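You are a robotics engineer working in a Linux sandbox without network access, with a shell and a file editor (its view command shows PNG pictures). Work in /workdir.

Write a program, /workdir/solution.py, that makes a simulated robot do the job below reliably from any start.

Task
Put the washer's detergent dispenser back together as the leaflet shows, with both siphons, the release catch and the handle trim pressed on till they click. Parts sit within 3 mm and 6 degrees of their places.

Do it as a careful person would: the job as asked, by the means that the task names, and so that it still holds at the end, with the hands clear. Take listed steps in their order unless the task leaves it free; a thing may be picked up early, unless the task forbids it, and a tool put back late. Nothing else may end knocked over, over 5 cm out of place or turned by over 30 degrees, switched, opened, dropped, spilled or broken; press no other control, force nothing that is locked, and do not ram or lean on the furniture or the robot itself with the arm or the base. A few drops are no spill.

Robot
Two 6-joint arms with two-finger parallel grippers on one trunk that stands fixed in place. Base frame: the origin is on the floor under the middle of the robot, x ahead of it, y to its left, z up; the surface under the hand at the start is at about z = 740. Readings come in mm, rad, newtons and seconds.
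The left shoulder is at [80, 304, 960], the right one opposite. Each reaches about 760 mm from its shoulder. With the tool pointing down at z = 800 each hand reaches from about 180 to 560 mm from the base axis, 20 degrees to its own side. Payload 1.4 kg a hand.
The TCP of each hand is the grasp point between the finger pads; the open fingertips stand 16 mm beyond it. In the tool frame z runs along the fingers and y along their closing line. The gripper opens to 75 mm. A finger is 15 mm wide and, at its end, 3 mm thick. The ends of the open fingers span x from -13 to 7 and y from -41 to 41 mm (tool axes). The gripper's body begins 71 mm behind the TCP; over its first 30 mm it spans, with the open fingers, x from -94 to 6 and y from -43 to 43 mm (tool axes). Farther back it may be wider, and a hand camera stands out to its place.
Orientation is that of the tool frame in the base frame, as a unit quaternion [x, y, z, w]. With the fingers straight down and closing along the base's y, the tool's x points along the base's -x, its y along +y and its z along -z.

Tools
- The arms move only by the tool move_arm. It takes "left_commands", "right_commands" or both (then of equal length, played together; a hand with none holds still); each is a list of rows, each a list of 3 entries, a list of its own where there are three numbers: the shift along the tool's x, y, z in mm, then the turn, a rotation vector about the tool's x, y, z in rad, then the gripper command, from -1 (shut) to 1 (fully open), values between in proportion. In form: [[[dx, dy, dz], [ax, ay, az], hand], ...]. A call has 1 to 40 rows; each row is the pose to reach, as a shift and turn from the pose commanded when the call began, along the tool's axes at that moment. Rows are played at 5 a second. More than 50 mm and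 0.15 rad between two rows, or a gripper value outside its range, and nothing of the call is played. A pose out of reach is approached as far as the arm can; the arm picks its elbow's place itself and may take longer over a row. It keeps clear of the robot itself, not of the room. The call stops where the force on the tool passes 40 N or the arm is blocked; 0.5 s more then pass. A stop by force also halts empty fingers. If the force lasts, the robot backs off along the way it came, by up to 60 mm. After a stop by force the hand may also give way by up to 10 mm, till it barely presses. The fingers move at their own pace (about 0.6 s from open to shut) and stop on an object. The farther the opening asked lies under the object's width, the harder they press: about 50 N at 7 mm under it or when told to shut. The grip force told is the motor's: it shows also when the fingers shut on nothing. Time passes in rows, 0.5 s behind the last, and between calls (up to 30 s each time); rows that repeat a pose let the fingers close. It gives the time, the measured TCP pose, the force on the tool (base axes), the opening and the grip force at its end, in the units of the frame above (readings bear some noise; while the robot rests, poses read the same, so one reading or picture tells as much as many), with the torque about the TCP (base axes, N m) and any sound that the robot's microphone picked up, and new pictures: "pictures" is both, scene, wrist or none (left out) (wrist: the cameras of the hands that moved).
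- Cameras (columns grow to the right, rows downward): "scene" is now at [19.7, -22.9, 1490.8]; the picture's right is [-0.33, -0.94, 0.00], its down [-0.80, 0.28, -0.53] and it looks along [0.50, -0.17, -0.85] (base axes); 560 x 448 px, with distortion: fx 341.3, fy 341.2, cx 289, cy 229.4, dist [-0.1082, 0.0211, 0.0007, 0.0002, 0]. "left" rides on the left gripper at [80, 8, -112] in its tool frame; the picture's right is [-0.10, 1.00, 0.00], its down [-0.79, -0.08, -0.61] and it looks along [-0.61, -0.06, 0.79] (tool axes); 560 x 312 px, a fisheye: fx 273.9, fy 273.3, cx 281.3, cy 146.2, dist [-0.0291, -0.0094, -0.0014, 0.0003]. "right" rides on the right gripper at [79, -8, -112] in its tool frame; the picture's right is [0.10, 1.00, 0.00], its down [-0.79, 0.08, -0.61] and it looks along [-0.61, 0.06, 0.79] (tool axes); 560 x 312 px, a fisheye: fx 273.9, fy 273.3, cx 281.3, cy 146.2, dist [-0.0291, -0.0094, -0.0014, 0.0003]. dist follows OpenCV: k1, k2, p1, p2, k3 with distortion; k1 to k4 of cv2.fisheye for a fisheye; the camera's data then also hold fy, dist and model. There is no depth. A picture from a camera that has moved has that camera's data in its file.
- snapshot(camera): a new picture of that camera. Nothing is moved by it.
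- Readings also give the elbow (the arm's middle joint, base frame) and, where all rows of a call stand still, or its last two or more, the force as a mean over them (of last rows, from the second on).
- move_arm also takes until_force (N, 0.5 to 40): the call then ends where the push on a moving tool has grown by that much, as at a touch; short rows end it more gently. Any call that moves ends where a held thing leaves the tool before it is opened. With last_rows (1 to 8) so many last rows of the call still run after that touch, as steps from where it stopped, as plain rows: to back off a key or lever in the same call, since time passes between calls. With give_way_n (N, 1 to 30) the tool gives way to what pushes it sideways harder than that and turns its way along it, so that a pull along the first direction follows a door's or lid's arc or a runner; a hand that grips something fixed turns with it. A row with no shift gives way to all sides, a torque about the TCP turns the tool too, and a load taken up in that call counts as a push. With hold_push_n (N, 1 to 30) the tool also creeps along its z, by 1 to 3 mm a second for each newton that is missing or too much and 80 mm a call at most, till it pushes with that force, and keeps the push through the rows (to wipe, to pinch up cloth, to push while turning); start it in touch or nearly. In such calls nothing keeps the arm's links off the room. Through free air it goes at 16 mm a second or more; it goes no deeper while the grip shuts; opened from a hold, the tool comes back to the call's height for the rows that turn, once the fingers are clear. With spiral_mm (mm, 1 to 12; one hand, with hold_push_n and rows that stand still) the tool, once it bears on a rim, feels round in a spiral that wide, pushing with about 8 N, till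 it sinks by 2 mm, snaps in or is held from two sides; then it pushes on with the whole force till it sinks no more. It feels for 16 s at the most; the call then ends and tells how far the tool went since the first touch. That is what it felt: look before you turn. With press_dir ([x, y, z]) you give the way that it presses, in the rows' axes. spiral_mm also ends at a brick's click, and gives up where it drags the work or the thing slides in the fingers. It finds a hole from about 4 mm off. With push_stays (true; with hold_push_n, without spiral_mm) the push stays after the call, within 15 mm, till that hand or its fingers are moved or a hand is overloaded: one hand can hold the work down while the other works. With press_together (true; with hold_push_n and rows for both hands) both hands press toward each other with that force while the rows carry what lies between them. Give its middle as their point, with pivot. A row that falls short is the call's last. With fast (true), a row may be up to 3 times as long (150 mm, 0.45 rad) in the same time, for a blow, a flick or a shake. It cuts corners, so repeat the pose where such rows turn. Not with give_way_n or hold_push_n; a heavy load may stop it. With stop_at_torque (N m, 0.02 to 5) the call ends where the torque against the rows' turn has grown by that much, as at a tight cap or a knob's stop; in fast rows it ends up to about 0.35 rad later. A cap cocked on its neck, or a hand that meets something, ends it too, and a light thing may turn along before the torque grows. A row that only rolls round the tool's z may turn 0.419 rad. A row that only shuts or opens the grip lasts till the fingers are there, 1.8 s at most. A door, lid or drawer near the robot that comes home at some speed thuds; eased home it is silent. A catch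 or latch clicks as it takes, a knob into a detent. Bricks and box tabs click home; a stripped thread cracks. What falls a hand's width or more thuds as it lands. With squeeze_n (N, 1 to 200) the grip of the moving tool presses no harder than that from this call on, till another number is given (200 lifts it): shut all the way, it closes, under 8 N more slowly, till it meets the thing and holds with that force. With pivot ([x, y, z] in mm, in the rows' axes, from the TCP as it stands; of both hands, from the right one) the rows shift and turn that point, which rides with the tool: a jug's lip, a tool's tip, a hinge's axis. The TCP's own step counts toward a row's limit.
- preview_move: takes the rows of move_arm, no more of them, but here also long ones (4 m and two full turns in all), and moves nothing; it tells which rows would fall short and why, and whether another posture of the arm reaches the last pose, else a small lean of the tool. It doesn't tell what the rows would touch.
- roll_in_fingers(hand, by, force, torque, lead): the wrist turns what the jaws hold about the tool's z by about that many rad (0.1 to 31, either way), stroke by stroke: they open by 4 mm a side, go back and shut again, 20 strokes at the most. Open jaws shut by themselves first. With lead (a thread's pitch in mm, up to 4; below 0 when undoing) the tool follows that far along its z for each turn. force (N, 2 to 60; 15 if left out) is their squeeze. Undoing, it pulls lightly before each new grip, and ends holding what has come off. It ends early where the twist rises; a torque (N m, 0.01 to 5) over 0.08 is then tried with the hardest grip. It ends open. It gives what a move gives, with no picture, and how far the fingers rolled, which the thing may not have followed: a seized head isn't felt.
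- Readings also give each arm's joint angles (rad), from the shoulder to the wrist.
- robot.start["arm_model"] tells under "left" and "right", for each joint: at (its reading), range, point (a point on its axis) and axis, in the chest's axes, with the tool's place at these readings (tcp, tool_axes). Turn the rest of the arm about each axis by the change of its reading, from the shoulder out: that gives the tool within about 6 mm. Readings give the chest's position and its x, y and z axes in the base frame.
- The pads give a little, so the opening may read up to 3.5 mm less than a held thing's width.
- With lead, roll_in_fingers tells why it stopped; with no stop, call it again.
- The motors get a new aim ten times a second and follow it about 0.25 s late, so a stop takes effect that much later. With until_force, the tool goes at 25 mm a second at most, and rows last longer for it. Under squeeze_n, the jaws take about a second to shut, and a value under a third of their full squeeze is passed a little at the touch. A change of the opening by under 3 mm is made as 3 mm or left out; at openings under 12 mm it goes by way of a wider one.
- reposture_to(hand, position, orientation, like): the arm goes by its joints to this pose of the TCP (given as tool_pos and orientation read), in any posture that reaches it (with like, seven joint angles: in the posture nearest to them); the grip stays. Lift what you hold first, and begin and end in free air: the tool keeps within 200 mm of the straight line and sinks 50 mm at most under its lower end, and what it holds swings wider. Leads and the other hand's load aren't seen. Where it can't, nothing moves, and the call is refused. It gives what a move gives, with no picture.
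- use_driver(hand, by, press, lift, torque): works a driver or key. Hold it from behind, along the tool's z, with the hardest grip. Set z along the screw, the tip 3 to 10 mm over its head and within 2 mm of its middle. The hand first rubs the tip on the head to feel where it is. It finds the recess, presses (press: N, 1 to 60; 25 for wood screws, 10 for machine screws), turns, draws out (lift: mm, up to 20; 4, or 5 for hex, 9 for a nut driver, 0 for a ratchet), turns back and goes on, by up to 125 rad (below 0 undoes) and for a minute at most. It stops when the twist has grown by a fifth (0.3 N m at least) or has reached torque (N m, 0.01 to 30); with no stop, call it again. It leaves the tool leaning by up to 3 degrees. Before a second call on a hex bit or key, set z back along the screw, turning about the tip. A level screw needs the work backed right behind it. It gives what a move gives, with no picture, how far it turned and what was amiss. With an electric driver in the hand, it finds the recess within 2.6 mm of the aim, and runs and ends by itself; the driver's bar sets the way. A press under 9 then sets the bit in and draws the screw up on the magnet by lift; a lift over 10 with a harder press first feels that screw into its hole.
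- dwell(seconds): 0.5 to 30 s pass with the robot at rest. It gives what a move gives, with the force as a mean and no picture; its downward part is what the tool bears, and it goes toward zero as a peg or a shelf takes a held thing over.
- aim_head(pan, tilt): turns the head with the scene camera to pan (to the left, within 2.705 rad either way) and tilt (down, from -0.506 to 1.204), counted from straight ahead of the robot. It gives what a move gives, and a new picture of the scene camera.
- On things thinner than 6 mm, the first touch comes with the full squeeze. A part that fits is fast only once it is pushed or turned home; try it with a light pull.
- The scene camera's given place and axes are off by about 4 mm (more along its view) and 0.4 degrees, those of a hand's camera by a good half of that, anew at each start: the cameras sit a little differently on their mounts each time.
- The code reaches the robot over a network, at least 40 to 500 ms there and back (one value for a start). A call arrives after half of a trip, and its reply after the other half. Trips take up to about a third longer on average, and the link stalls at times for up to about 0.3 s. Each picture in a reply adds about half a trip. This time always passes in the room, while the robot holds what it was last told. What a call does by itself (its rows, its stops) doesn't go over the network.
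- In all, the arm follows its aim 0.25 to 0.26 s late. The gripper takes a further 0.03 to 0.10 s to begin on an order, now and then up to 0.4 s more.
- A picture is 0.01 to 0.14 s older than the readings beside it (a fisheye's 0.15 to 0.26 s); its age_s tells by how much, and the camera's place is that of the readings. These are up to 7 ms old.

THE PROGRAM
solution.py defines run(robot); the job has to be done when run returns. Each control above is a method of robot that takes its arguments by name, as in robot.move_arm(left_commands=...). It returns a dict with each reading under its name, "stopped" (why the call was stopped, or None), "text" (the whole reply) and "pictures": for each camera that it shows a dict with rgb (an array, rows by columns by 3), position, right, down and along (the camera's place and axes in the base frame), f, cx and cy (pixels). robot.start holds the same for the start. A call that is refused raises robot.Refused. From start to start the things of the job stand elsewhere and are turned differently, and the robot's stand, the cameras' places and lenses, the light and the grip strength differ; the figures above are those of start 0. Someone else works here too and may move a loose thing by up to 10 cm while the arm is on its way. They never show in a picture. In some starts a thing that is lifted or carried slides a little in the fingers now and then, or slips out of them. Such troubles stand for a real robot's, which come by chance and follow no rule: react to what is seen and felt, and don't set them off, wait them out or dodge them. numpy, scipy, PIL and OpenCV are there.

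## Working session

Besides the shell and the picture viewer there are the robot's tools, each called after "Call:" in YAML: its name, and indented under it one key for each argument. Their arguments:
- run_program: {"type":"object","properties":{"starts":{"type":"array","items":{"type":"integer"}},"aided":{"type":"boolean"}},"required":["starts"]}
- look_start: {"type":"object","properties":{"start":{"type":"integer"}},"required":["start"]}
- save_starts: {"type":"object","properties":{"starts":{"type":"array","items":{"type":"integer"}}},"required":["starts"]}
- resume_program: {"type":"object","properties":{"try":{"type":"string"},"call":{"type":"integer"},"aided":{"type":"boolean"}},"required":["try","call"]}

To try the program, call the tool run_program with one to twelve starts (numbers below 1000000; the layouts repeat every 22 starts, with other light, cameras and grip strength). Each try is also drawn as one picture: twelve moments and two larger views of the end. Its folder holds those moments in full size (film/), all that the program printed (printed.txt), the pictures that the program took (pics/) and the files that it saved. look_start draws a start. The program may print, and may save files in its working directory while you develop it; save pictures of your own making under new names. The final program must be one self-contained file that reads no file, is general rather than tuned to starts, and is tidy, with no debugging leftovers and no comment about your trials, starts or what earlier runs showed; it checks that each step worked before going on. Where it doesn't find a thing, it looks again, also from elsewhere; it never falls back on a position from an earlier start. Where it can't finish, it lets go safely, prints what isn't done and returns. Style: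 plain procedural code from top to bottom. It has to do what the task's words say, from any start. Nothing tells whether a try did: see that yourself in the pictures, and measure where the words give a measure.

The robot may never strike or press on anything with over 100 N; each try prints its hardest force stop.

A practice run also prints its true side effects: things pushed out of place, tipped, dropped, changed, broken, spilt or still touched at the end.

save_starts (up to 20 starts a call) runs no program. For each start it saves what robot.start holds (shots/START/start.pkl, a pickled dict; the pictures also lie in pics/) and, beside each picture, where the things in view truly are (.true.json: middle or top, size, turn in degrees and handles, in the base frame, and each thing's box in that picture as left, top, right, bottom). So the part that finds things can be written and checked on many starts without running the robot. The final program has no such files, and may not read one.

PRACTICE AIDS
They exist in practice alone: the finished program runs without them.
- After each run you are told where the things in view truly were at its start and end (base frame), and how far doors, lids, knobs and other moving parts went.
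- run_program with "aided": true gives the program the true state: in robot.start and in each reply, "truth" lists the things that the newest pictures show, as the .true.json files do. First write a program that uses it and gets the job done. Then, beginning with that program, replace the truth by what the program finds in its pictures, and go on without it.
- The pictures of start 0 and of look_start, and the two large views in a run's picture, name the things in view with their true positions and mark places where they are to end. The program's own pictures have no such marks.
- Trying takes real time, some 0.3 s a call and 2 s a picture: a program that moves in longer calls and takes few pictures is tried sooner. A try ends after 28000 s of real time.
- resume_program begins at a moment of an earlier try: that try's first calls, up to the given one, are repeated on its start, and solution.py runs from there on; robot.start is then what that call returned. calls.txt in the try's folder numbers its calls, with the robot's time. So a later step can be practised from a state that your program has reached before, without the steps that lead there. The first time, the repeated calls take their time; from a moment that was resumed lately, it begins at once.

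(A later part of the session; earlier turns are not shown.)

View /workdir/tmp/v.png

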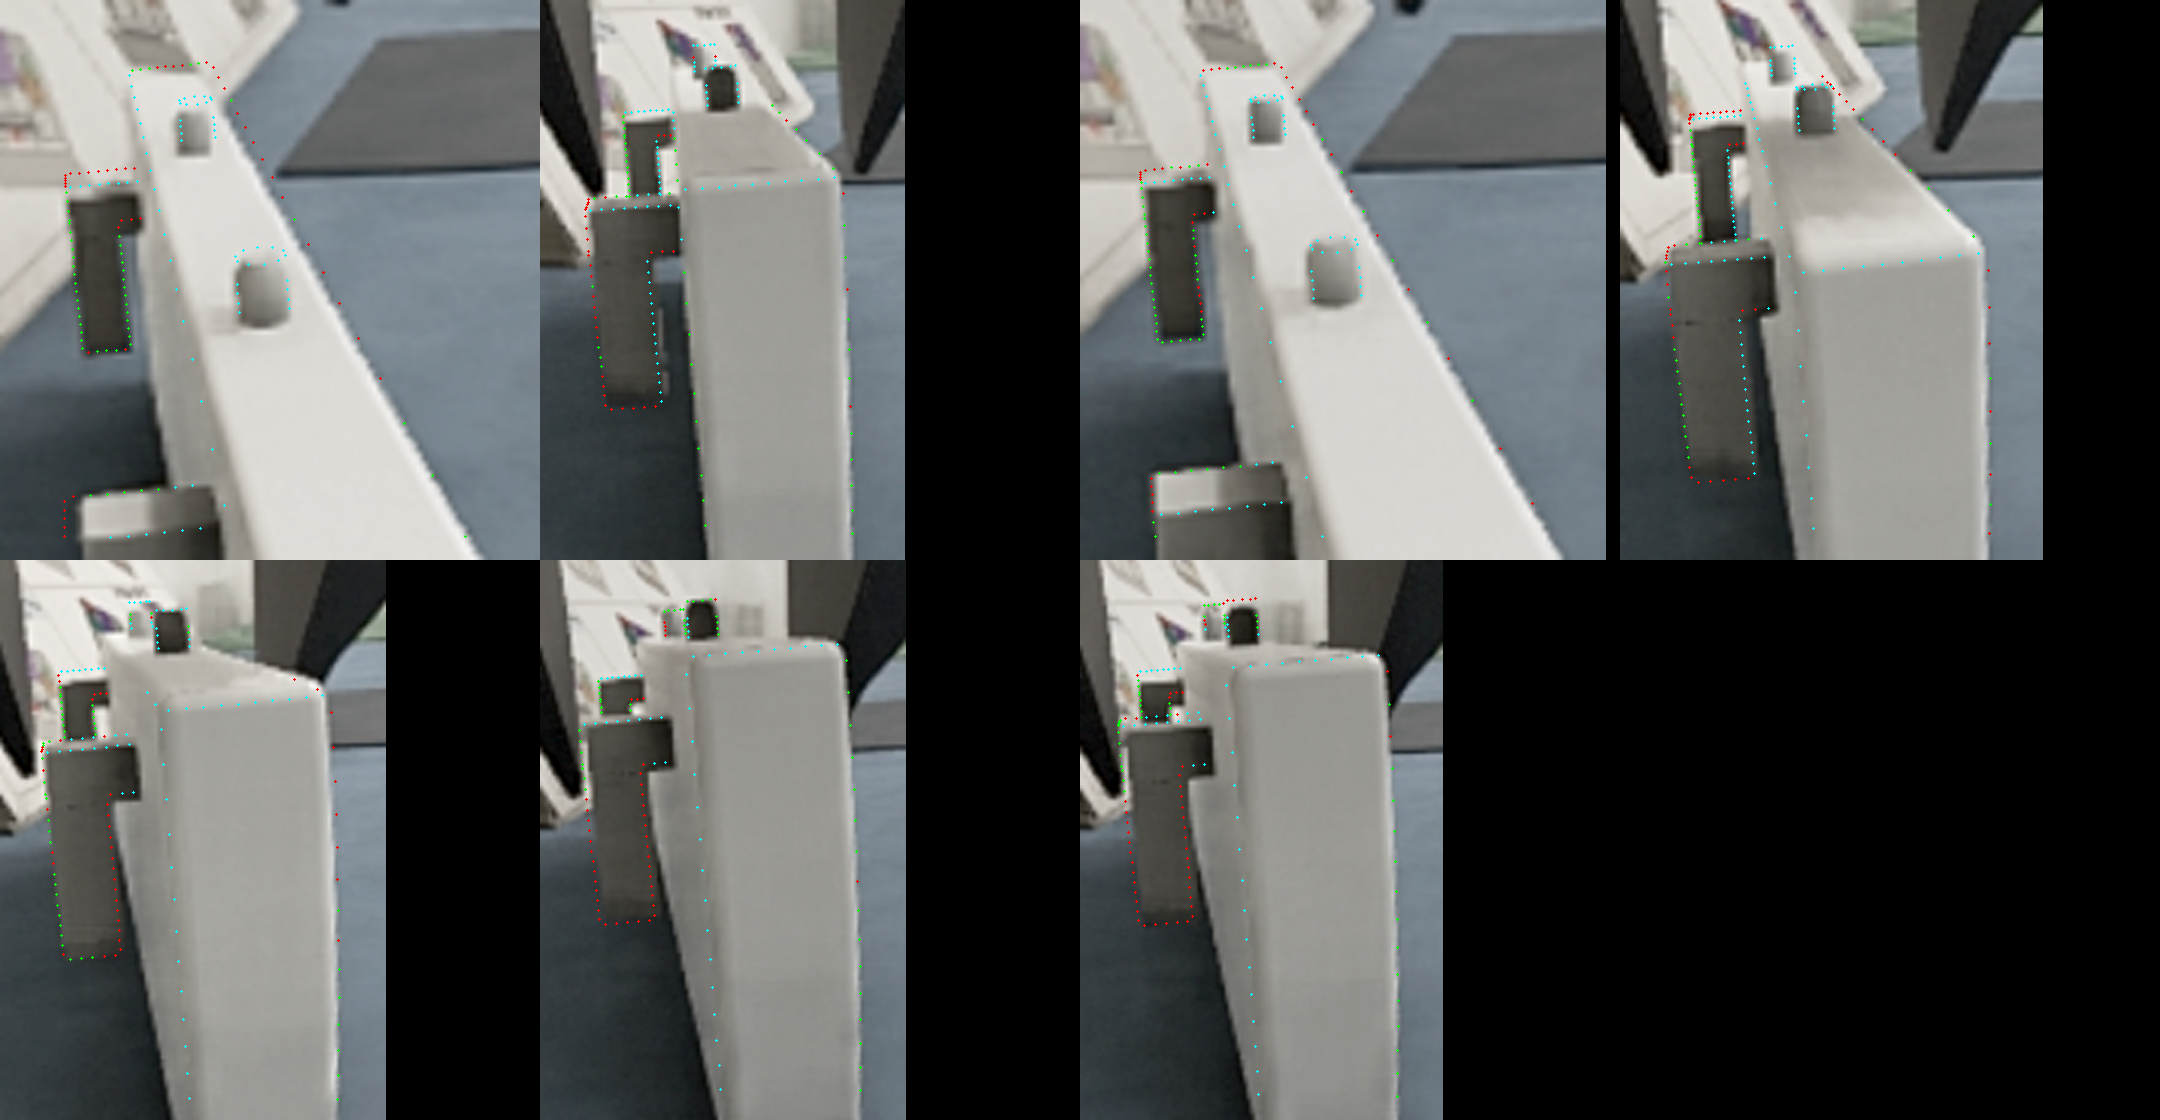

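```bash
cd /workdir && ls src dev tmp runs && wc -l src/*.py
```

```text
dev:
base.py
build.sh
crop.py
e1.py
e2.py
e3.py
e4.py
e5.py
eng0.py
layouts.py
log.py
mont.py
off.py
r1.py
resume.py
view.py
vis0.py
x0.py
x1.py
x2.py
x3.py
x4.py
x5.py

runs:
002_start1
004_start0
005_start2
006_start0
007_start2
007_start7
008_start7
009_start100
009_start101
009_start102
009_start103
009_start104
009_start105
009_start106
009_start107
009_start108
009_start109
009_start110
010_start111
010_start112
010_start113
010_start114
010_start115
010_start116
010_start117
010_start118
010_start119
010_start120
010_start121
011_start12
011_start2
012_start2
013_start2
014_start2
015_start2
016_start12
017_start2
018_start2
019_start2
020_start2

src:
p1_geometry.py
p2_shapes.py
p3_vision.py
p4_moves.py
p5_looking.py
p6_room.py
p7_planning.py
p8_skills.py
p9_run.py

tmp:
a.png
all.txt
b.png
c1.py
c2.py
f1.py
f2.py
f3.py
f4.py
f5.py
f6.py
fit_011_start12.pkl
fit_011_start2.pkl
g1.py
g2.py
g3.py
g4.py
g5.py
g6.py
g7.py
g8.py
k.py
keep.pkl
layouts.png
layouts_.py
m0.png
m1.png
m1.py
m2.png
m2.py
m3.png
o.txt
o1.txt
o2.txt
p1.py
poses1.pkl
poses2.pkl
room0.pkl
room1.pkl
room10.pkl
room11.pkl
room12.pkl
room13.pkl
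room14.pkl
room15.pkl
room16.pkl
room17.pkl
room18.pkl
room19.pkl
room2.pkl
room20.pkl
room21.pkl
room3.pkl
room4.pkl
room5.pkl
room6.pkl
room7.pkl
room8.pkl
room9.pkl
s1.py
s1_100.png
s1_109.png
s2.py
src_v1
state.py
t1.py
t2.py
t3.py
t4.py
t5.py
t6.py
v.png
v2.png
  120 src/p1_geometry.py
  143 src/p2_shapes.py
  250 src/p3_vision.py
   82 src/p4_moves.py
  151 src/p5_looking.py
  120 src/p6_room.py
  249 src/p7_planning.py
  403 src/p8_skills.py
   48 src/p9_run.py
 1566 total
```

```bash
cd /workdir && cat src/p1_geometry.py src/p2_shapes.py
```

```text
"""Puts the washer's detergent dispenser together in the order of its leaflet.

Lengths are in mm, poses are 4x4 matrices. Every part has its origin in the middle of its
underside, with x to the right, y to the rear and z up as it sits in the dispenser.
"""
import cv2
import numpy as np
from scipy.linalg import block_diag
from scipy.spatial import ConvexHull
from scipy.spatial.transform import Rotation

TABLE_Z = 740.0
X, Y, Z = np.eye(3)
DEG = np.pi / 180
HALF_TURN = np.diag([-1.0, -1.0, 1.0, 1.0])


# ---------------------------------------------------------------- poses

def turn(vector):
    return Rotation.from_rotvec(vector).as_matrix()


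def pose(place=(0, 0, 0), axes=np.eye(3)):
    place, axes = np.asarray(place, float), np.asarray(axes, float)
    T = np.zeros(np.broadcast_shapes(place.shape[:-1], axes.shape[:-2]) + (4, 4))
    T[..., :3, :3], T[..., :3, 3], T[..., 3, 3] = axes, place, 1
    return T


def inv(T):
    return np.linalg.inv(T)


def apply(T, points):
    return np.asarray(points, float) @ np.swapaxes(T[..., :3, :3], -1, -2) + (T[:3, 3] if T.ndim == 2 else T[..., None, :3, 3])


def unit(v):
    return v / (np.linalg.norm(v, axis=-1, keepdims=True) + 1e-12)


def to_pose(step):
    return pose(step[:3], turn(step[3:]))


def to_step(T):
    return np.r_[T[:3, 3], Rotation.from_matrix(T[:3, :3]).as_rotvec()]


def shifted(T, by):
    return pose(by) @ T


def turned(T, vector, about):
    R = turn(vector)
    return pose(about - R @ about, R) @ T


def angle_between(a, b):
    return np.arccos(np.clip(np.sum(unit(a) * unit(b), -1), -1, 1))


def aligning(a, b):
    """The smallest turn that takes direction a to direction b."""
    return unit(np.cross(a, b)) * angle_between(a, b)


# ---------------------------------------------------------------- the arms

SIDE = {'left': 1.0, 'right': -1.0}
OTHER = {'left': 'right', 'right': 'left'}
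DOWN = np.diag([-1.0, 1.0, -1.0])
JOINT_LOW = np.array([-2.58, -1.535, 0.035, -1.535, 0.035, -2.059])
JOINT_HIGH = np.array([3.01, 2.059, 3.054, 1.535, 3.106, 2.059])
UPPER_ARM, FOREARM, FOREARM_RISE, WRIST_LINK, SHOULDER_OUT = 264.0, 245.0, 60.0, 74.0, 20.0
WRIST_IN_TOOL = np.array([-44.0, 0.0, -166.3])


def arm_base(hand):
    return np.array([60.0, 300.0 * SIDE[hand], 960.0])


def joints_for(hand, T):
    """Joint angles for tool poses, and how much room is left to the nearest limit (below 0: out of reach)."""
    s, R = SIDE[hand], T[..., :3, :3]
    wrist = T[..., :3, 3] + R @ WRIST_IN_TOOL - arm_base(hand)
    swing = np.arctan2(wrist[..., 1], wrist[..., 0])
    cos, sin, along = np.cos(swing), np.sin(swing), R[..., 2]
    lean = np.arctan2(along[..., 0] * cos + along[..., 1] * sin, -along[..., 2])
    aside = np.arcsin(np.clip(along[..., 1] * cos - along[..., 0] * sin, -1, 1))
    out = np.hypot(wrist[..., 0], wrist[..., 1]) - SHOULDER_OUT - WRIST_LINK * np.sin(lean)
    up = wrist[..., 2] + WRIST_LINK * np.cos(lean)
    a, b, span = UPPER_ARM, np.hypot(FOREARM, FOREARM_RISE), np.hypot(out, up)
    bend = np.arccos(np.clip((span ** 2 - a * a - b * b) / (2 * a * b), -1, 0.99))
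    shoulder = np.arctan2(out, up) - np.arctan2(b * np.sin(bend), a + b * np.cos(bend))
    elbow = bend + np.arctan2(FOREARM_RISE, FOREARM)
    level = -np.stack([np.cos(lean) * cos, np.cos(lean) * sin, np.sin(lean)], -1)
    roll = np.arctan2(np.sum(np.cross(level, R[..., 0]) * along, -1), np.sum(level * R[..., 0], -1))
    q = np.stack([-s * swing, shoulder, elbow, np.pi - lean - shoulder - elbow, np.pi / 2 + s * aside, -s * roll], -1)
    return q, np.minimum(np.minimum(q - JOINT_LOW, JOINT_HIGH - q).min(-1), (a + b - span) / 100)


def arm_points(hand, q):
    """Shoulder, elbow and the two wrist points, with the tool's axes."""
    s = SIDE[hand]
    swing, fore, lean = -s * q[0], q[1] + q[2], np.pi - q[1] - q[2] - q[3]
    out = np.cumsum([SHOULDER_OUT, UPPER_ARM * np.sin(q[1]), FOREARM * np.sin(fore) - FOREARM_RISE * np.cos(fore),
                     WRIST_LINK * np.sin(lean)])
    up = np.cumsum([0, UPPER_ARM * np.cos(q[1]), FOREARM * np.cos(fore) + FOREARM_RISE * np.sin(fore),
                    -WRIST_LINK * np.cos(lean)])
    points = arm_base(hand) + np.stack([out * np.cos(swing), out * np.sin(swing), up], 1)
    return points, turn(Z * swing) @ turn(-Y * lean) @ turn(X * s * (q[4] - np.pi / 2)) @ DOWN @ turn(-Z * s * q[5])


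def tool_for(hand, q):
    points, R = arm_points(hand, q)
    return pose(points[-1] - R @ WRIST_IN_TOOL, R)


# ---------------------------------------------------------------- shapes

def within(boxes, points):
    return ((points[:, None] > boxes[:, 0::2]) & (points[:, None] < boxes[:, 1::2])).all(-1).any(-1)


def skin(box, spacing):
    """Points all over the surface of a box."""
    ticks = [np.linspace(low, high, int((high - low) / spacing) + 2) for low, high in np.reshape(box, (3, 2))]
    faces = [np.meshgrid(*[t[[0, -1]] if i == k else t for i, t in enumerate(ticks)]) for k in range(3)]
    return np.unique(np.concatenate([np.stack(face, -1).reshape(-1, 3) for face in faces]), axis=0)


def solid(boxes=(), cylinders=(), spacing=2.0, most=99):
    """A shape of boxes (x, x, y, y, z, z) and upright cylinders (x, y, radius, z, z).

    Its edges are sampled as rows of point, direction and the normals of the two faces that meet there.
    """
    boxes, cylinders = np.array(boxes, float).reshape(-1, 6), np.array(cylinders, float).reshape(-1, 5)
    edges, axes = [], np.eye(3)
    for box in boxes:
        for k in range(3):
            u, v, length = (k + 1) % 3, (k + 2) % 3, box[2 * k + 1] - box[2 * k]
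            count = np.clip(int(length / spacing), 3, most) if length > 3.5 else 0
            for t in box[2 * k] + length * (np.arange(count) + 0.5) / max(count, 1):
                for i, j in np.ndindex(2, 2):
                    point = axes[k] * t + axes[u] * box[2 * u + i] + axes[v] * box[2 * v + j]
                    edges.append([point, axes[k], axes[u] * (2 * i - 1), axes[v] * (2 * j - 1)])
    for x, y, radius, low, high in cylinders:
        for a in np.linspace(0, 2 * np.pi, int(2 * np.pi * radius / spacing), endpoint=False):
            out = np.array([np.cos(a), np.sin(a), 0])
            edges += [[out * radius + (x, y, z), np.cross(Z, out), out, Z * up] for z, up in ((low, -1), (high, 1))]
    edges = np.array(edges)
    cores = np.array([[x - r * 0.7, x + r * 0.7, y - r * 0.7, y + r * 0.7, low, high] for x, y, r, low, high in cylinders])
    hulls = np.array([[x - r, x + r, y - r, y + r, low, high] for x, y, r, low, high in cylinders])
    opaque, bulk = np.vstack([boxes, cores.reshape(-1, 6)]), np.vstack([boxes, hulls.reshape(-1, 6)])
    point, a, b = edges[:, 0], edges[:, 2] * 0.15, edges[:, 3] * 0.15
    buried = within(opaque, point + a + b) | within(opaque, point + a - b) | within(opaque, point - a + b)
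    corners = np.concatenate([skin(box, 1e3) for box in bulk])
    return {'edges': edges[~buried], 'cylinders': cylinders, 'opaque': opaque, 'bulk': bulk, 'spacing': spacing,
            'corners': corners, 'skin': np.concatenate([skin(box, 1.4) for box in bulk]),
            'middle': (corners.min(0) + corners.max(0)) / 2, 'size': np.ptp(corners, axis=0)}


def dispenser_boxes():
    boxes = [(-78, 78, -95, -92, 0, 50), (-78, 78, 92, 95, 0, 50), (-78, 78, -95, 95, 0, 3), (-56.25, -32.25, 73, 92, 0, 40)]
    boxes += [(x - 1.5, x + 1.5, -95, 95, 0, 50) for x in (-76.5, -12, 34, 76.5)]
    for x in (-55, 55):
        boxes += [(x - 7.5, x - 5.5, -93, -80, 0, 50), (x + 5.5, x + 7.5, -93, -80, 0, 50), (x - 7.5, x + 7.5, -82, -80, 0, 50)]
    return boxes


def plate_boxes(width):
    return [(-width / 2, width / 2, -2, 2, 0, 44.5), (-11, 11, -2, 2, 43, 65)]


def rest_boxes():
    walls = [(x - 19, x + 19, y - 1.5, y + 1.5, 5, 20) for x in (-50, 50) for y in (-49, -41)]
    return [(-100, 100, -65, 65, 0, 6)] + walls + [(x - 8, x + 8, y - 1.5, y + 1.5, 5, 20) for x in (-75, 75) for y in (28, 52)]


def panel_boxes():
    hooks = [box for x in (-55, 55) for box in ((x - 4, x + 4, 7, 21, 50, 56.5), (x - 4, x + 4, 13, 21, 26.5, 51))]
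    return [(-95, 95, -8, 8, 0, 66)] + hooks


# A finger in the tool's frame: rows of z, the x of its back and its thickness. Its front is at x = 7.
FINGER = np.array([(16, -4, 2), (12.4, -7.6, 2.3), (4.4, -15, 3.8), (-3.6, -20.7, 5.2), (-13.6, -27, 7.1), (-25.6, -34.7, 12.2),
                   (-38, -56, 20), (-50, -98, 28), (-68, -98, 31)])
PALM = np.array([(-98, 8, -50, 50, -100, -64), (-76, -12, -32, 32, -200, -100)], float)


def finger_corners(opening, sign, rows):
    return np.array([(x, sign * (opening / 2 + out), z) for z, back, thick in rows for x in (back, 7.2) for out in (0, thick)])


def open_fingers():
    """The edges by which the hand's camera sees the outline of its open fingers."""
    edges = []
    for sign in (-1, 1):
        for (z0, back0, thick0), (z1, back1, thick1) in zip(FINGER[1:5], FINGER[2:6]):
            inner = np.array([(back0, sign * 37.5, z0), (back1, sign * 37.5, z1)]), -sign * Y, unit(-X + 0.8 * Z)
            outer = np.array([(7.2, sign * (37.5 + thick0), z0), (7.2, sign * (37.5 + thick1), z1)]), X, sign * Y
            for ends, a, b in (inner, outer):
                edges += [[point, unit(ends[1] - ends[0]), a, b] for point in np.linspace(*ends, 9, endpoint=False)]
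    return {'edges': np.array(edges), 'cylinders': [], 'opaque': np.zeros((0, 6)), 'middle': np.zeros(3), 'size': 1e3}


POSTS = [(11, 52, 4.5, 3, 35), (55.25, 56, 4.5, 3, 35)]
SHAPE = {
    'dispenser': solid(dispenser_boxes(), POSTS, 3.0),
    'blue siphon': solid((), [(0, 0, 9, 0, 35)], 1.5),
    'green siphon': solid((), [(0, 0, 9, 0, 35)], 1.5),
    'softener cover': solid([(-24.5, 24.5, -45, 45, 6, 9), (-20.5, 20.5, -42, 42, 0, 7), (-3, 3, -20, 20, 8, 26)]),
    'release catch': solid([(-15, 15, -9.5, 9.5, 0, 22)], (), 1.5),
    'gel flap': solid(plate_boxes(60), (), 1.0, 20),
    'bleach baffle': solid(plate_boxes(38), (), 1.0, 20),
    'front panel': solid(panel_boxes(), [(x, 0, 2.5, 65, 73) for x in (-35, 35)], 1.5, 20),
    'handle trim': solid([(-55, 55, -8, 8, 0, 14)], (), 1.2, 24),
    'rest': solid(rest_boxes(), (), 4.0),
    'leaflet': solid([(-210, 210, 0, 4, 0, 297)], (), 8.0),
    'site': solid([(-100, 100, -115, 100, 0, 2)], (), 50.0),
    'fingers': open_fingers(),
}
# The ways a thing can rest: the direction in its own frame that then points up, first as it is usually found.
RESTS = {'dispenser': [Z], 'rest': [Z], 'leaflet': [(0, -0.5, 0.866)], 'blue siphon': [X, Z], 'green siphon': [X, Z],
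         'softener cover': [Z, (0.62, 0, -0.785)], 'release catch': [Z, X, Y], 'gel flap': [Z, Y], 'bleach baffle': [Z, Y],
         'front panel': [Z, Y, (0, -0.9, 0.44)], 'handle trim': [Z]}
SIPHONS, PLATES = ('blue siphon', 'green siphon'), ('gel flap', 'bleach baffle')
ROUNDING = {'release catch': 1.5, 'blue siphon': 1.5, 'green siphon': 1.5, 'gel flap': 3.0, 'bleach baffle': 3.0}
HUES = {'blue siphon': (95, 155), 'gel flap': (160, 197), 'green siphon': (198, 250), 'bleach baffle': (270, 328),
        'release catch': (335, 385), 'softener cover': (35, 88)}

# The parts in the leaflet's order: their seat in the dispenser, how far above it they meet their guide, and whether they click.
PARTS = {
    'blue siphon': ((11, 52, 7.5), 27.5, True),
    'green siphon': ((55.25, 56, 7.5), 27.5, True),
    'softener cover': ((11, 49, 44), 6, False),
    'release catch': ((-44.25, 82, 40), 9, True),
    'gel flap': ((-44.25, 45, 3), 47, False),
    'bleach baffle': ((55.25, 12, 3), 47, False),
    'front panel': ((0, -103.75, 1.5), 22, False),
    'handle trim': ((0, -103.75, 67.5), 7, True),
}
# Where the fingers can hold a thing: the point between their pads, their closing line, the width there, and a cost.
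SIPHON_HOLDS = [((0, 0, z), (np.cos(a), np.sin(a), 0), 18, 0) for z in (31, 22) for a in np.arange(6) * np.pi / 6]
HOLDS = {
    'dispenser': [((-12, y, 39), X, 4, (y / 50) ** 2) for y in (-70, -50, -25, 24, 68)],
    'blue siphon': SIPHON_HOLDS,
    'green siphon': SIPHON_HOLDS,
    'softener cover': [((0, y, 20), X, 6, abs(y) / 40) for y in (-12, 0, 12)] + [((0, 0, 20), Y, 40, 0.4)],
    'release catch': [((0, 0, z), axis, width, 0) for z in (17, 11) for axis, width in ((X, 30), (Y, 19))],
    'gel flap': [((0, 0, 57), Y, 4, 0), ((0, 0, 56), X, 22, 0.6)],
    'bleach baffle': [((0, 0, 57), Y, 4, 0), ((0, 0, 56), X, 22, 0.6)],
    'front panel': [((x, 0, z), Y, 16, (x / 60) ** 2) for x in (-80, -20, 0, 20, 80) for z in (60, 50)],
    'handle trim': [((x, 0, 9), Y, 16, (x / 35) ** 2) for x in (-40, -20, 0, 20, 40)],
}
# By how many degrees the fingers may meet a loose thing askew: about the vertical, and about the thing's length.
SKEWS = {'softener cover': ((-30, -15, 0, 15, 30), (0,)), 'release catch': ((-20, -10, 0, 10, 20), (0,)),
         'front panel': ((-10, 0, 10), (-30, -20, -10, 0, 10, 20, 30)), 'handle trim': ((-40, -25, -12, 0, 12, 25, 40), (-10, 0, 10)),
         'blue siphon': ((-30, -15, 0, 15, 30), (0,)), 'green siphon': ((-30, -15, 0, 15, 30), (0,))}
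```

```bash
cd /workdir && cat src/p3_vision.py src/p4_moves.py
```

```text
# ---------------------------------------------------------------- pictures

BLOOM = 0.4  # pixels by which glare and blur may widen or narrow an outline all round
SHRINK = 0.6  # mm by which gloss and rounded edges may make a thing look smaller or larger


def project(view, points):
    """Pixels of points given in the camera's frame."""
    k, x, y, z = view['dist'], points[..., 0], points[..., 1], points[..., 2]
    if view['model'] == 'fisheye':
        r = np.hypot(x, y) + 1e-9
        t = np.minimum(np.arctan2(r, z), 1.5)
        scale = t * (1 + t ** 2 * (k[0] + t ** 2 * (k[1] + t ** 2 * (k[2] + t ** 2 * k[3])))) / r
        a, b = x * scale, y * scale
    else:
        x, y = np.clip(x / np.maximum(z, 1), -2, 2), np.clip(y / np.maximum(z, 1), -2, 2)
        r = x * x + y * y
        scale = 1 + r * (k[0] + r * (k[1] + r * k[4]))
        a = x * scale + 2 * k[2] * x * y + k[3] * (r + 2 * x * x)
        b = y * scale + 2 * k[3] * x * y + k[2] * (r + 2 * y * y)
    return np.stack([view['f'] * a + view['cx'], view['fy'] * b + view['cy']], -1)


def rays(view, pixels):
    """Directions in the camera's frame in which the pixels look."""
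    matrix = np.array([[view['f'], 0, view['cx']], [0, view['fy'], view['cy']], [0, 0, 1]])
    undistort = cv2.fisheye.undistortPoints if view['model'] == 'fisheye' else cv2.undistortPoints
    flat = undistort(np.array(pixels, float).reshape(-1, 1, 2), matrix, np.array(view['dist'], float))[:, 0]
    return unit(np.c_[flat, np.ones(len(flat))]).reshape(np.shape(pixels)[:-1] + (3,))


def sample(image, pixels):
    flat = pixels.reshape(-1, 2).astype(np.float32)
    grid = np.pad(flat, ((0, 500 - len(flat) % 500), (0, 0))).reshape(-1, 500, 2)
    values = cv2.remap(image, grid, None, cv2.INTER_LINEAR, borderMode=cv2.BORDER_REPLICATE)
    return values.reshape((-1,) + image.shape[2:])[:len(flat)].reshape(pixels.shape[:-1] + image.shape[2:])


def in_picture(view, pixels, border=4):
    rows, columns = view['rgb'].shape[:2]
    fits = (pixels > border).all(-1) & (pixels[..., 0] < columns - 1 - border) & (pixels[..., 1] < rows - 1 - border)
    if view['model'] == 'fisheye':
        fits &= np.linalg.norm(pixels - (view['cx'], view['cy']), axis=-1) < 265
    return fits


def make_view(picture):
    """A picture with its camera's pose and its colours balanced on the grey gripper or on the white things."""
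    view = dict(picture, maps={}, screens=[])
    axes = np.array([picture['right'], picture['down'], picture['along']]).T
    view['pose'] = pose(picture['position'], Rotation.from_matrix(axes).as_matrix())
    view['colour'] = rgb = picture['rgb'].astype(np.float32)
    if picture['model'] == 'fisheye':
        neutral = rgb[-40:-10, 220:340].reshape(-1, 3).mean(0)
    else:
        pixels = rgb.reshape(-1, 3)
        pixels = pixels[pixels.max(1) < 252]
        neutral = np.median(pixels[pixels.sum(1) >= np.percentile(pixels.sum(1), 85)], 0)
    view['log'] = np.log(cv2.GaussianBlur(rgb, (0, 0), 0.5) * (neutral.mean() / neutral).astype(np.float32) + 8)
    return view


def likeness(view, name):
    """A map that is about 1 higher on the named thing than around it."""
    if name not in view['maps']:
        log = view['log']
        a, b = log[..., 0] - log[..., 1], log[..., 2] - log[..., 1]
        strength = np.hypot(a, b)
        if name in HUES:
            low, high = HUES[name]
            off = np.abs((np.degrees(np.arctan2(b, a)) - (low + high) / 2 + 180) % 360 - 180) - (high - low) / 2
            value = np.clip((strength - (0.33 if name == 'blue siphon' else 0.2)) / 0.35, 0, 1) * np.clip(1 - off / 8, 0, 1)
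        elif name == 'fingers':
            value = -log.mean(2) / 0.3
        elif name == 'front panel':
            value = (0.45 * log[..., 1] + 2.2 * np.clip(a - b, -0.5, 0.05) - 2 * np.clip(strength - 0.35, 0, 0.4)) / 0.5
        else:
            value = (log[..., 1] + 1.2 * np.clip(a - b, -0.5, 0.05) - 2 * np.clip(strength - 0.35, 0, 0.4)) / 0.5
        view['maps'][name] = value.astype(np.float32)
    return view['maps'][name]


def ray_hits(boxes, starts, ways, reach, grow=-0.05):
    ways = np.where(np.abs(ways) < 1e-9, 1e-9, ways)[:, None]
    t1, t2 = (boxes[:, 0::2] - grow - starts[:, None]) / ways, (boxes[:, 1::2] + grow - starts[:, None]) / ways
    enter, leave = np.minimum(t1, t2).max(-1), np.maximum(t1, t2).min(-1)
    return ((enter < leave) & (leave > 0) & (enter < reach)).any(1)


def screened(view, points):
    """Which points (camera frame) lie behind the fingers or behind other things."""
    hidden = np.zeros(len(points), bool)
    for kind, T, body in view['screens']:
        eye, local = T[:3, 3], apply(T, points)
        if kind == 'boxes':
            hidden |= ray_hits(body, local + unit(eye - local) * 2.5, eye - local, 1, 1.2)
        else:
            start, rate = local @ body[:, :3].T + body[:, 3] - 0.8, (eye - local) @ body[:, :3].T
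            t = -start / np.where(np.abs(rate) < 1e-9, 1e-9, rate)
            enter, leave = np.where(rate < 0, t, 0).max(1), np.where(rate >= 0, t, 1).min(1)
            hidden |= np.maximum(enter, 0) < np.minimum(leave, 1)
    return hidden


def outline(view, name, T):
    """The edges in sight of a thing at pose T in the camera's frame.

    Gives their points (the thing's frame), pixels, normals in the picture, whether the thing's likeness
    falls off along that normal, and the share of its edges that is in sight.
    """
    shape, eye = SHAPE[name], inv(T)[:3, 3]
    edges = [shape['edges']]
    for x, y, radius, low, high in shape['cylinders']:
        toward = np.array([eye[0] - x, eye[1] - y, 0])
        spread = np.arccos(min(1, radius / np.linalg.norm(toward)))
        for sign in (-1, 1):
            out = turn(Z * sign * spread) @ unit(toward)
            edges.append([[out * radius + (x, y, z), Z, unit(toward), 2 * out - unit(toward)]
                          for z in np.arange(low + 2, high - 1.9, shape['spacing'] * 0.7)])
    point, along, a, b = np.concatenate(edges).transpose(1, 0, 2)
    sight = unit(eye - point)
    face_a, face_b = np.sum(sight * a, 1), np.sum(sight * b, 1)
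    keep = (np.maximum(face_a, face_b) > 0.12) & ~ray_hits(shape['opaque'], point, eye - point, 1)
    out = a + b
    if name == 'dispenser':
        out = np.where(a[:, 2:] > 0.5, b, a)
        keep &= (np.maximum(a[:, 2], b[:, 2]) > 0.5) & (point[:, 2] > 38)
        border = np.ones(len(point), bool)
    else:
        border = (face_a * face_b <= 0) & ~ray_hits(shape['opaque'], point + out * 0.8, -sight, 1e3)
        if name == 'handle trim':
            top = np.where(a[:, 2] > 0.5, face_a, np.where(b[:, 2] > 0.5, face_b, -1)) > 0.12
            out, border, keep = np.where(a[:, 2:] > 0.5, b, a), top, keep & top
    if name in ROUNDING:
        square = np.abs(np.sum(a * b, 1)) < 0.01
        rounded = np.abs(along[:, 1]) > 0.5 if name in PLATES else square & (np.minimum(a[:, 2], b[:, 2]) > -0.5)
        bulge = unit(np.abs(face_b)[:, None] * a + np.abs(face_a)[:, None] * b) - a - b
        point, keep = point + ROUNDING[name] * bulge * rounded[:, None], keep & (border | ~rounded)
    point, along, out, border = point[keep], along[keep], out[keep], border[keep]
    seen = apply(T, point)
    pixel = project(view, seen)
    tangent = project(view, apply(T, point + along * 0.1)) - pixel
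    normal = unit(tangent[:, ::-1] * (-1, 1))
    normal *= np.where(np.sum((project(view, apply(T, point + out * 0.1)) - pixel) * normal, 1) < 0, -1, 1)[:, None]
    clear = in_picture(view, pixel) & ~screened(view, seen)
    return point[clear], pixel[clear], normal[clear], border[clear], clear.sum() / max(len(clear), 1)


def either_way(view, name):
    """Whether the thing may be lighter or darker than what is behind it, as the white panel is from close by."""
    return name == 'front panel' and view['model'] == 'fisheye'


def contrast(view, name, pixel, normal, shifts, blur):
    """How well an outline parts the thing's likeness from its surroundings, for each shift in the picture."""
    key = (name, blur)
    if key not in view['maps']:
        view['maps'][key] = cv2.GaussianBlur(likeness(view, name), (0, 0), blur)
    image, at, gap = view['maps'][key], pixel + shifts[:, None], normal * (0.7 + blur)
    drop = (sample(image, at - gap) - sample(image, at + gap)) / 0.6
    return np.clip(np.maximum(drop, -1.5 * drop) if either_way(view, name) else drop, -0.5, 1).mean(1)


def search(view, name, guesses, stiffness, reach, step=2.0):
    """Slides each guess (camera frame) by up to reach pixels, on the way that a stiffness matrix makes easiest.

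    Gives rows of score, slid pose and guess, best first.
    """
    line = np.arange(-np.ceil(reach / step), np.ceil(reach / step) + 1) * step
    shifts = np.stack(np.meshgrid(line, line), -1).reshape(-1, 2)
    found = []
    for T in guesses:
        _, pixel, normal, border, share = outline(view, name, T)
        pixel, normal = (pixel, normal) if either_way(view, name) else (pixel[border], normal[border])
        if len(pixel) < 8:
            continue
        some = np.linspace(0, len(pixel) - 1, min(len(pixel), 140)).astype(int)
        scores = contrast(view, name, pixel[some], normal[some], shifts, step * 0.5)
        scores -= 0.04 * np.sum((shifts / (reach + step)) ** 2, 1)
        centre = apply(T, SHAPE[name]['middle'])
        ray = rays(view, project(view, centre) + shifts[scores.argmax()])
        slide = ray * (ray @ stiffness @ centre) / (ray @ stiffness @ ray) - centre
        found.append((scores.max() * min(1, 0.4 + 1.5 * share), shifted(T, slide), T))
    return sorted(found, key=lambda item: -item[0])


def edge_offsets(view, name, pixel, normal, border, reach):
    """For each edge point the distance along its normal to the edge in the picture, and a weight."""
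    steps = np.arange(-reach - 1, reach + 1.01, 0.5)
    line = pixel[:, None] + steps[:, None] * normal[:, None]
    aside = (normal[:, ::-1] * (-0.8, 0.8))[:, None]
    colour = sum(sample(view['colour'], line + k * aside) for k in (-1, 0, 1)) / 3
    slope = np.linalg.norm(colour[:, 2:] - colour[:, :-2], axis=2) / 1.73
    line, steps = line[:, 1:-1], steps[1:-1]
    like = likeness(view, name)
    inner, outer = sample(like, line - 1.8 * normal[:, None]), sample(like, line + 1.8 * normal[:, None])
    trust = np.clip((inner - outer) / 0.4, 0, 1)
    crease = np.clip(np.minimum(inner, outer) * 2, 0, 1) if name in HUES else np.ones_like(inner)
    trust = np.where(border[:, None], trust, 0.6 * crease * (reach < 2.6))
    trust = np.maximum(trust, 0.6 * either_way(view, name))
    peak = (slope[:, 1:-1] > slope[:, :-2]) & (slope[:, 1:-1] >= slope[:, 2:])
    merit = np.where(peak, np.sqrt(slope * 1.0)[:, 1:-1] * trust[:, 1:-1], 0) * np.exp(-0.5 * (steps[1:-1] / reach) ** 2)
    rows, best = np.arange(len(pixel)), merit.argmax(1) + 1
    before, top, after = slope[rows, best - 1], slope[rows, best], slope[rows, best + 1]
    offset = steps[best] + np.clip(0.25 * (before - after) / np.minimum(before - 2 * top + after, -1e-6), -0.5, 0.5)
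    return offset, np.clip((top - 2.5) / 12, 0, 1) * trust[rows, best] * (merit.max(1) > 0)


def refine(view, name, T, prior, information, reaches=(5, 4, 3, 2, 2, 1.5)):
    """Fits the thing's edges to the picture, held toward a prior pose (information: about the thing's own axes).

    Gives the pose in the camera's frame, the share of its border that fits, and what the picture tells of the pose.
    """
    fit, told = 0.0, np.zeros((6, 6))
    for reach in reaches:
        point, pixel, normal, border, in_sight = outline(view, name, T)
        if border.sum() < 8:
            return T, 0.0, told
        offset, weight = edge_offsets(view, name, pixel, normal, border, reach)
        nudges = np.diag([0.1, 0.1, 0.1, 0.002, 0.002, 0.002])
        rates = np.stack([np.sum((project(view, apply(T @ to_pose(n), point)) - pixel) * normal, 1) / n.sum() for n in nudges], 1)
        nearer = rates[:, :3] @ (inv(T)[:3, 3] - SHAPE[name]['middle'])
        rates, held = np.c_[rates, border * BLOOM, nearer * SHRINK / np.median(SHAPE[name]['size'])], block_diag(information, 1, 1)
        away, step = np.r_[to_step(inv(prior) @ T), 0, 0], np.zeros(8)
        for width in (reach * 0.6, reach * 0.4, reach * 0.25, max(0.35, reach * 0.15)):
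            miss = offset - rates @ step
            share = weight / (1 + (miss / width) ** 2) ** 1.5 / (0.5 + 0.25 * reach) ** 2
            told = rates.T @ (rates * share[:, None])
            step = np.linalg.solve(told + held, rates.T @ (share * offset) - held @ away)
        T, told = T @ to_pose(step[:6]), told[:6, :6]
        fit = np.mean((np.abs(offset - rates @ step) < 0.8)[border] * np.clip(weight[border] * 3, 0, 1))
    return T, fit * (1 if name == 'dispenser' else min(1, 0.3 + 2 * in_sight)), told


def spread(millimetres, degrees, frame=np.eye(4)):
    """Information matrix for standard deviations along and about the axes of a frame, given in the thing's own."""
    into = np.kron(np.eye(2), frame[:3, :3].T)
    into[:3, 3:] = frame[:3, :3].T @ np.cross(np.eye(3), frame[:3, 3]).T
    return into.T @ np.diag(1 / np.r_[np.broadcast_to(millimetres, 3), np.broadcast_to(degrees, 3) * DEG] ** 2) @ into


def gripper_screens(camera_in_tool, opening):
    screens = [('boxes', camera_in_tool, PALM)]
    for sign in (-1, 1):
        for rows in (slice(0, 5), slice(4, 7), slice(6, 9)):
            planes = np.unique(ConvexHull(finger_corners(opening, sign, FINGER[rows])).equations.round(5), axis=0)
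            screens.append(('planes', camera_in_tool, planes))
    return screens


# ---------------------------------------------------------------- moving

hands = {'left': {}, 'right': {}}


def true_pose_at(hand, read, drift=None):
    """Where the tool truly is at a reading; the drift is an offset of each joint and a shift of the whole arm."""
    drift = hands[hand]['drift'] if drift is None else drift
    return shifted(tool_for(hand, joints_for(hand, read)[0] + drift[:6]), drift[6:])


def reading_for(hand, T):
    drift = hands[hand]['drift']
    return tool_for(hand, joints_for(hand, shifted(T, -drift[6:]))[0] - drift[:6])


def tool(hand):
    return true_pose_at(hand, hands[hand]['read'])


def note(reply):
    for hand, state in hands.items():
        if hand + '_tool_pos' in reply:
            state['read'] = pose(reply[hand + '_tool_pos'], Rotation.from_quat(reply[hand + '_orientation']).as_matrix())
            state['width'] = reply[hand + '_gripper_width']
    return reply


def play(robot, hand, path, pictures='none'):
    """Sends the hand along poses as its motors read them; gives the last reply."""
    state = hands[hand]
    for first in range(0, len(path), 40):
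        part = path[first:first + 40]
        steps = [to_step(inv(state['aim']) @ T) for T in part]
        rows = [[step[:3].tolist(), step[3:].tolist(), float(np.clip(state['opening'] / 37.5 - 1, -1, 1))] for step in steps]
        wanted = pictures if first + 40 >= len(path) else 'none'
        reply = note(robot.move_arm(**{hand + '_commands': rows}, pictures=wanted))
        SAID(hand, reply)  # DEV
        state['clicked'] |= any(sound in str(reply.get('heard')) for sound in ('snap', 'click'))
        state['aim'] = part[-1]
        if reply['stopped'] or 'out of reach' in reply['text']:
            state['aim'] = state['read']
            break
    return reply


def line(start, end, pace=25.0, swing=0.1):
    """Poses on the straight way between two poses, at most pace mm and swing rad apart."""
    step = to_step(inv(start) @ end)
    count = int(max(np.linalg.norm(step[:3]) / pace, np.linalg.norm(step[3:]) / swing)) + 1
    return [start @ to_pose(step * (k + 1) / count) for k in range(count)]


def arc(hand, start, end):
    """Poses on the way between two poses on which all joints turn evenly, easing in and out."""
    first, last = joints_for(hand, start)[0], joints_for(hand, end)[0]
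    fine = np.array([tool_for(hand, q) for q in np.linspace(first, last, 13)])
    steps = np.array([to_step(inv(a) @ b) for a, b in zip(fine, fine[1:])])
    longest = max(np.linalg.norm(steps[:, :3], axis=1).max() / 32, np.linalg.norm(steps[:, 3:], axis=1).max() / 0.1)
    share = np.linspace(0, 1, int(12 * longest * 1.3) + 2)[1:]
    share = 0.4 * share + 0.6 * share ** 2 * (3 - 2 * share)
    return [tool_for(hand, first + (last - first) * u) for u in share]


def slide(robot, hand, target, pace=12.0, pictures='none'):
    """Moves the tool straight from where it truly is to a true pose."""
    aim = hands[hand]['aim']
    path = line(aim, aim @ inv(tool(hand)) @ target, pace, pace / 200)
    return play(robot, hand, path + path[-1:], pictures)


def lower(robot, hand, depth, pace=3.0):
    """Lowers the aim straight down; the soft arm presses on whatever stops it. Gives how far it sank and the reply."""
    state = hands[hand]
    level, path = state['read'][2, 3], line(state['aim'], shifted(state['aim'], -Z * depth), pace)
    reply = play(robot, hand, path + path[-1:] * 2)
    return level - state['read'][2, 3], reply


def set_jaws(robot, hand, opening):
    hands[hand]['opening'] = opening
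    play(robot, hand, [hands[hand]['aim']] * 6)
```

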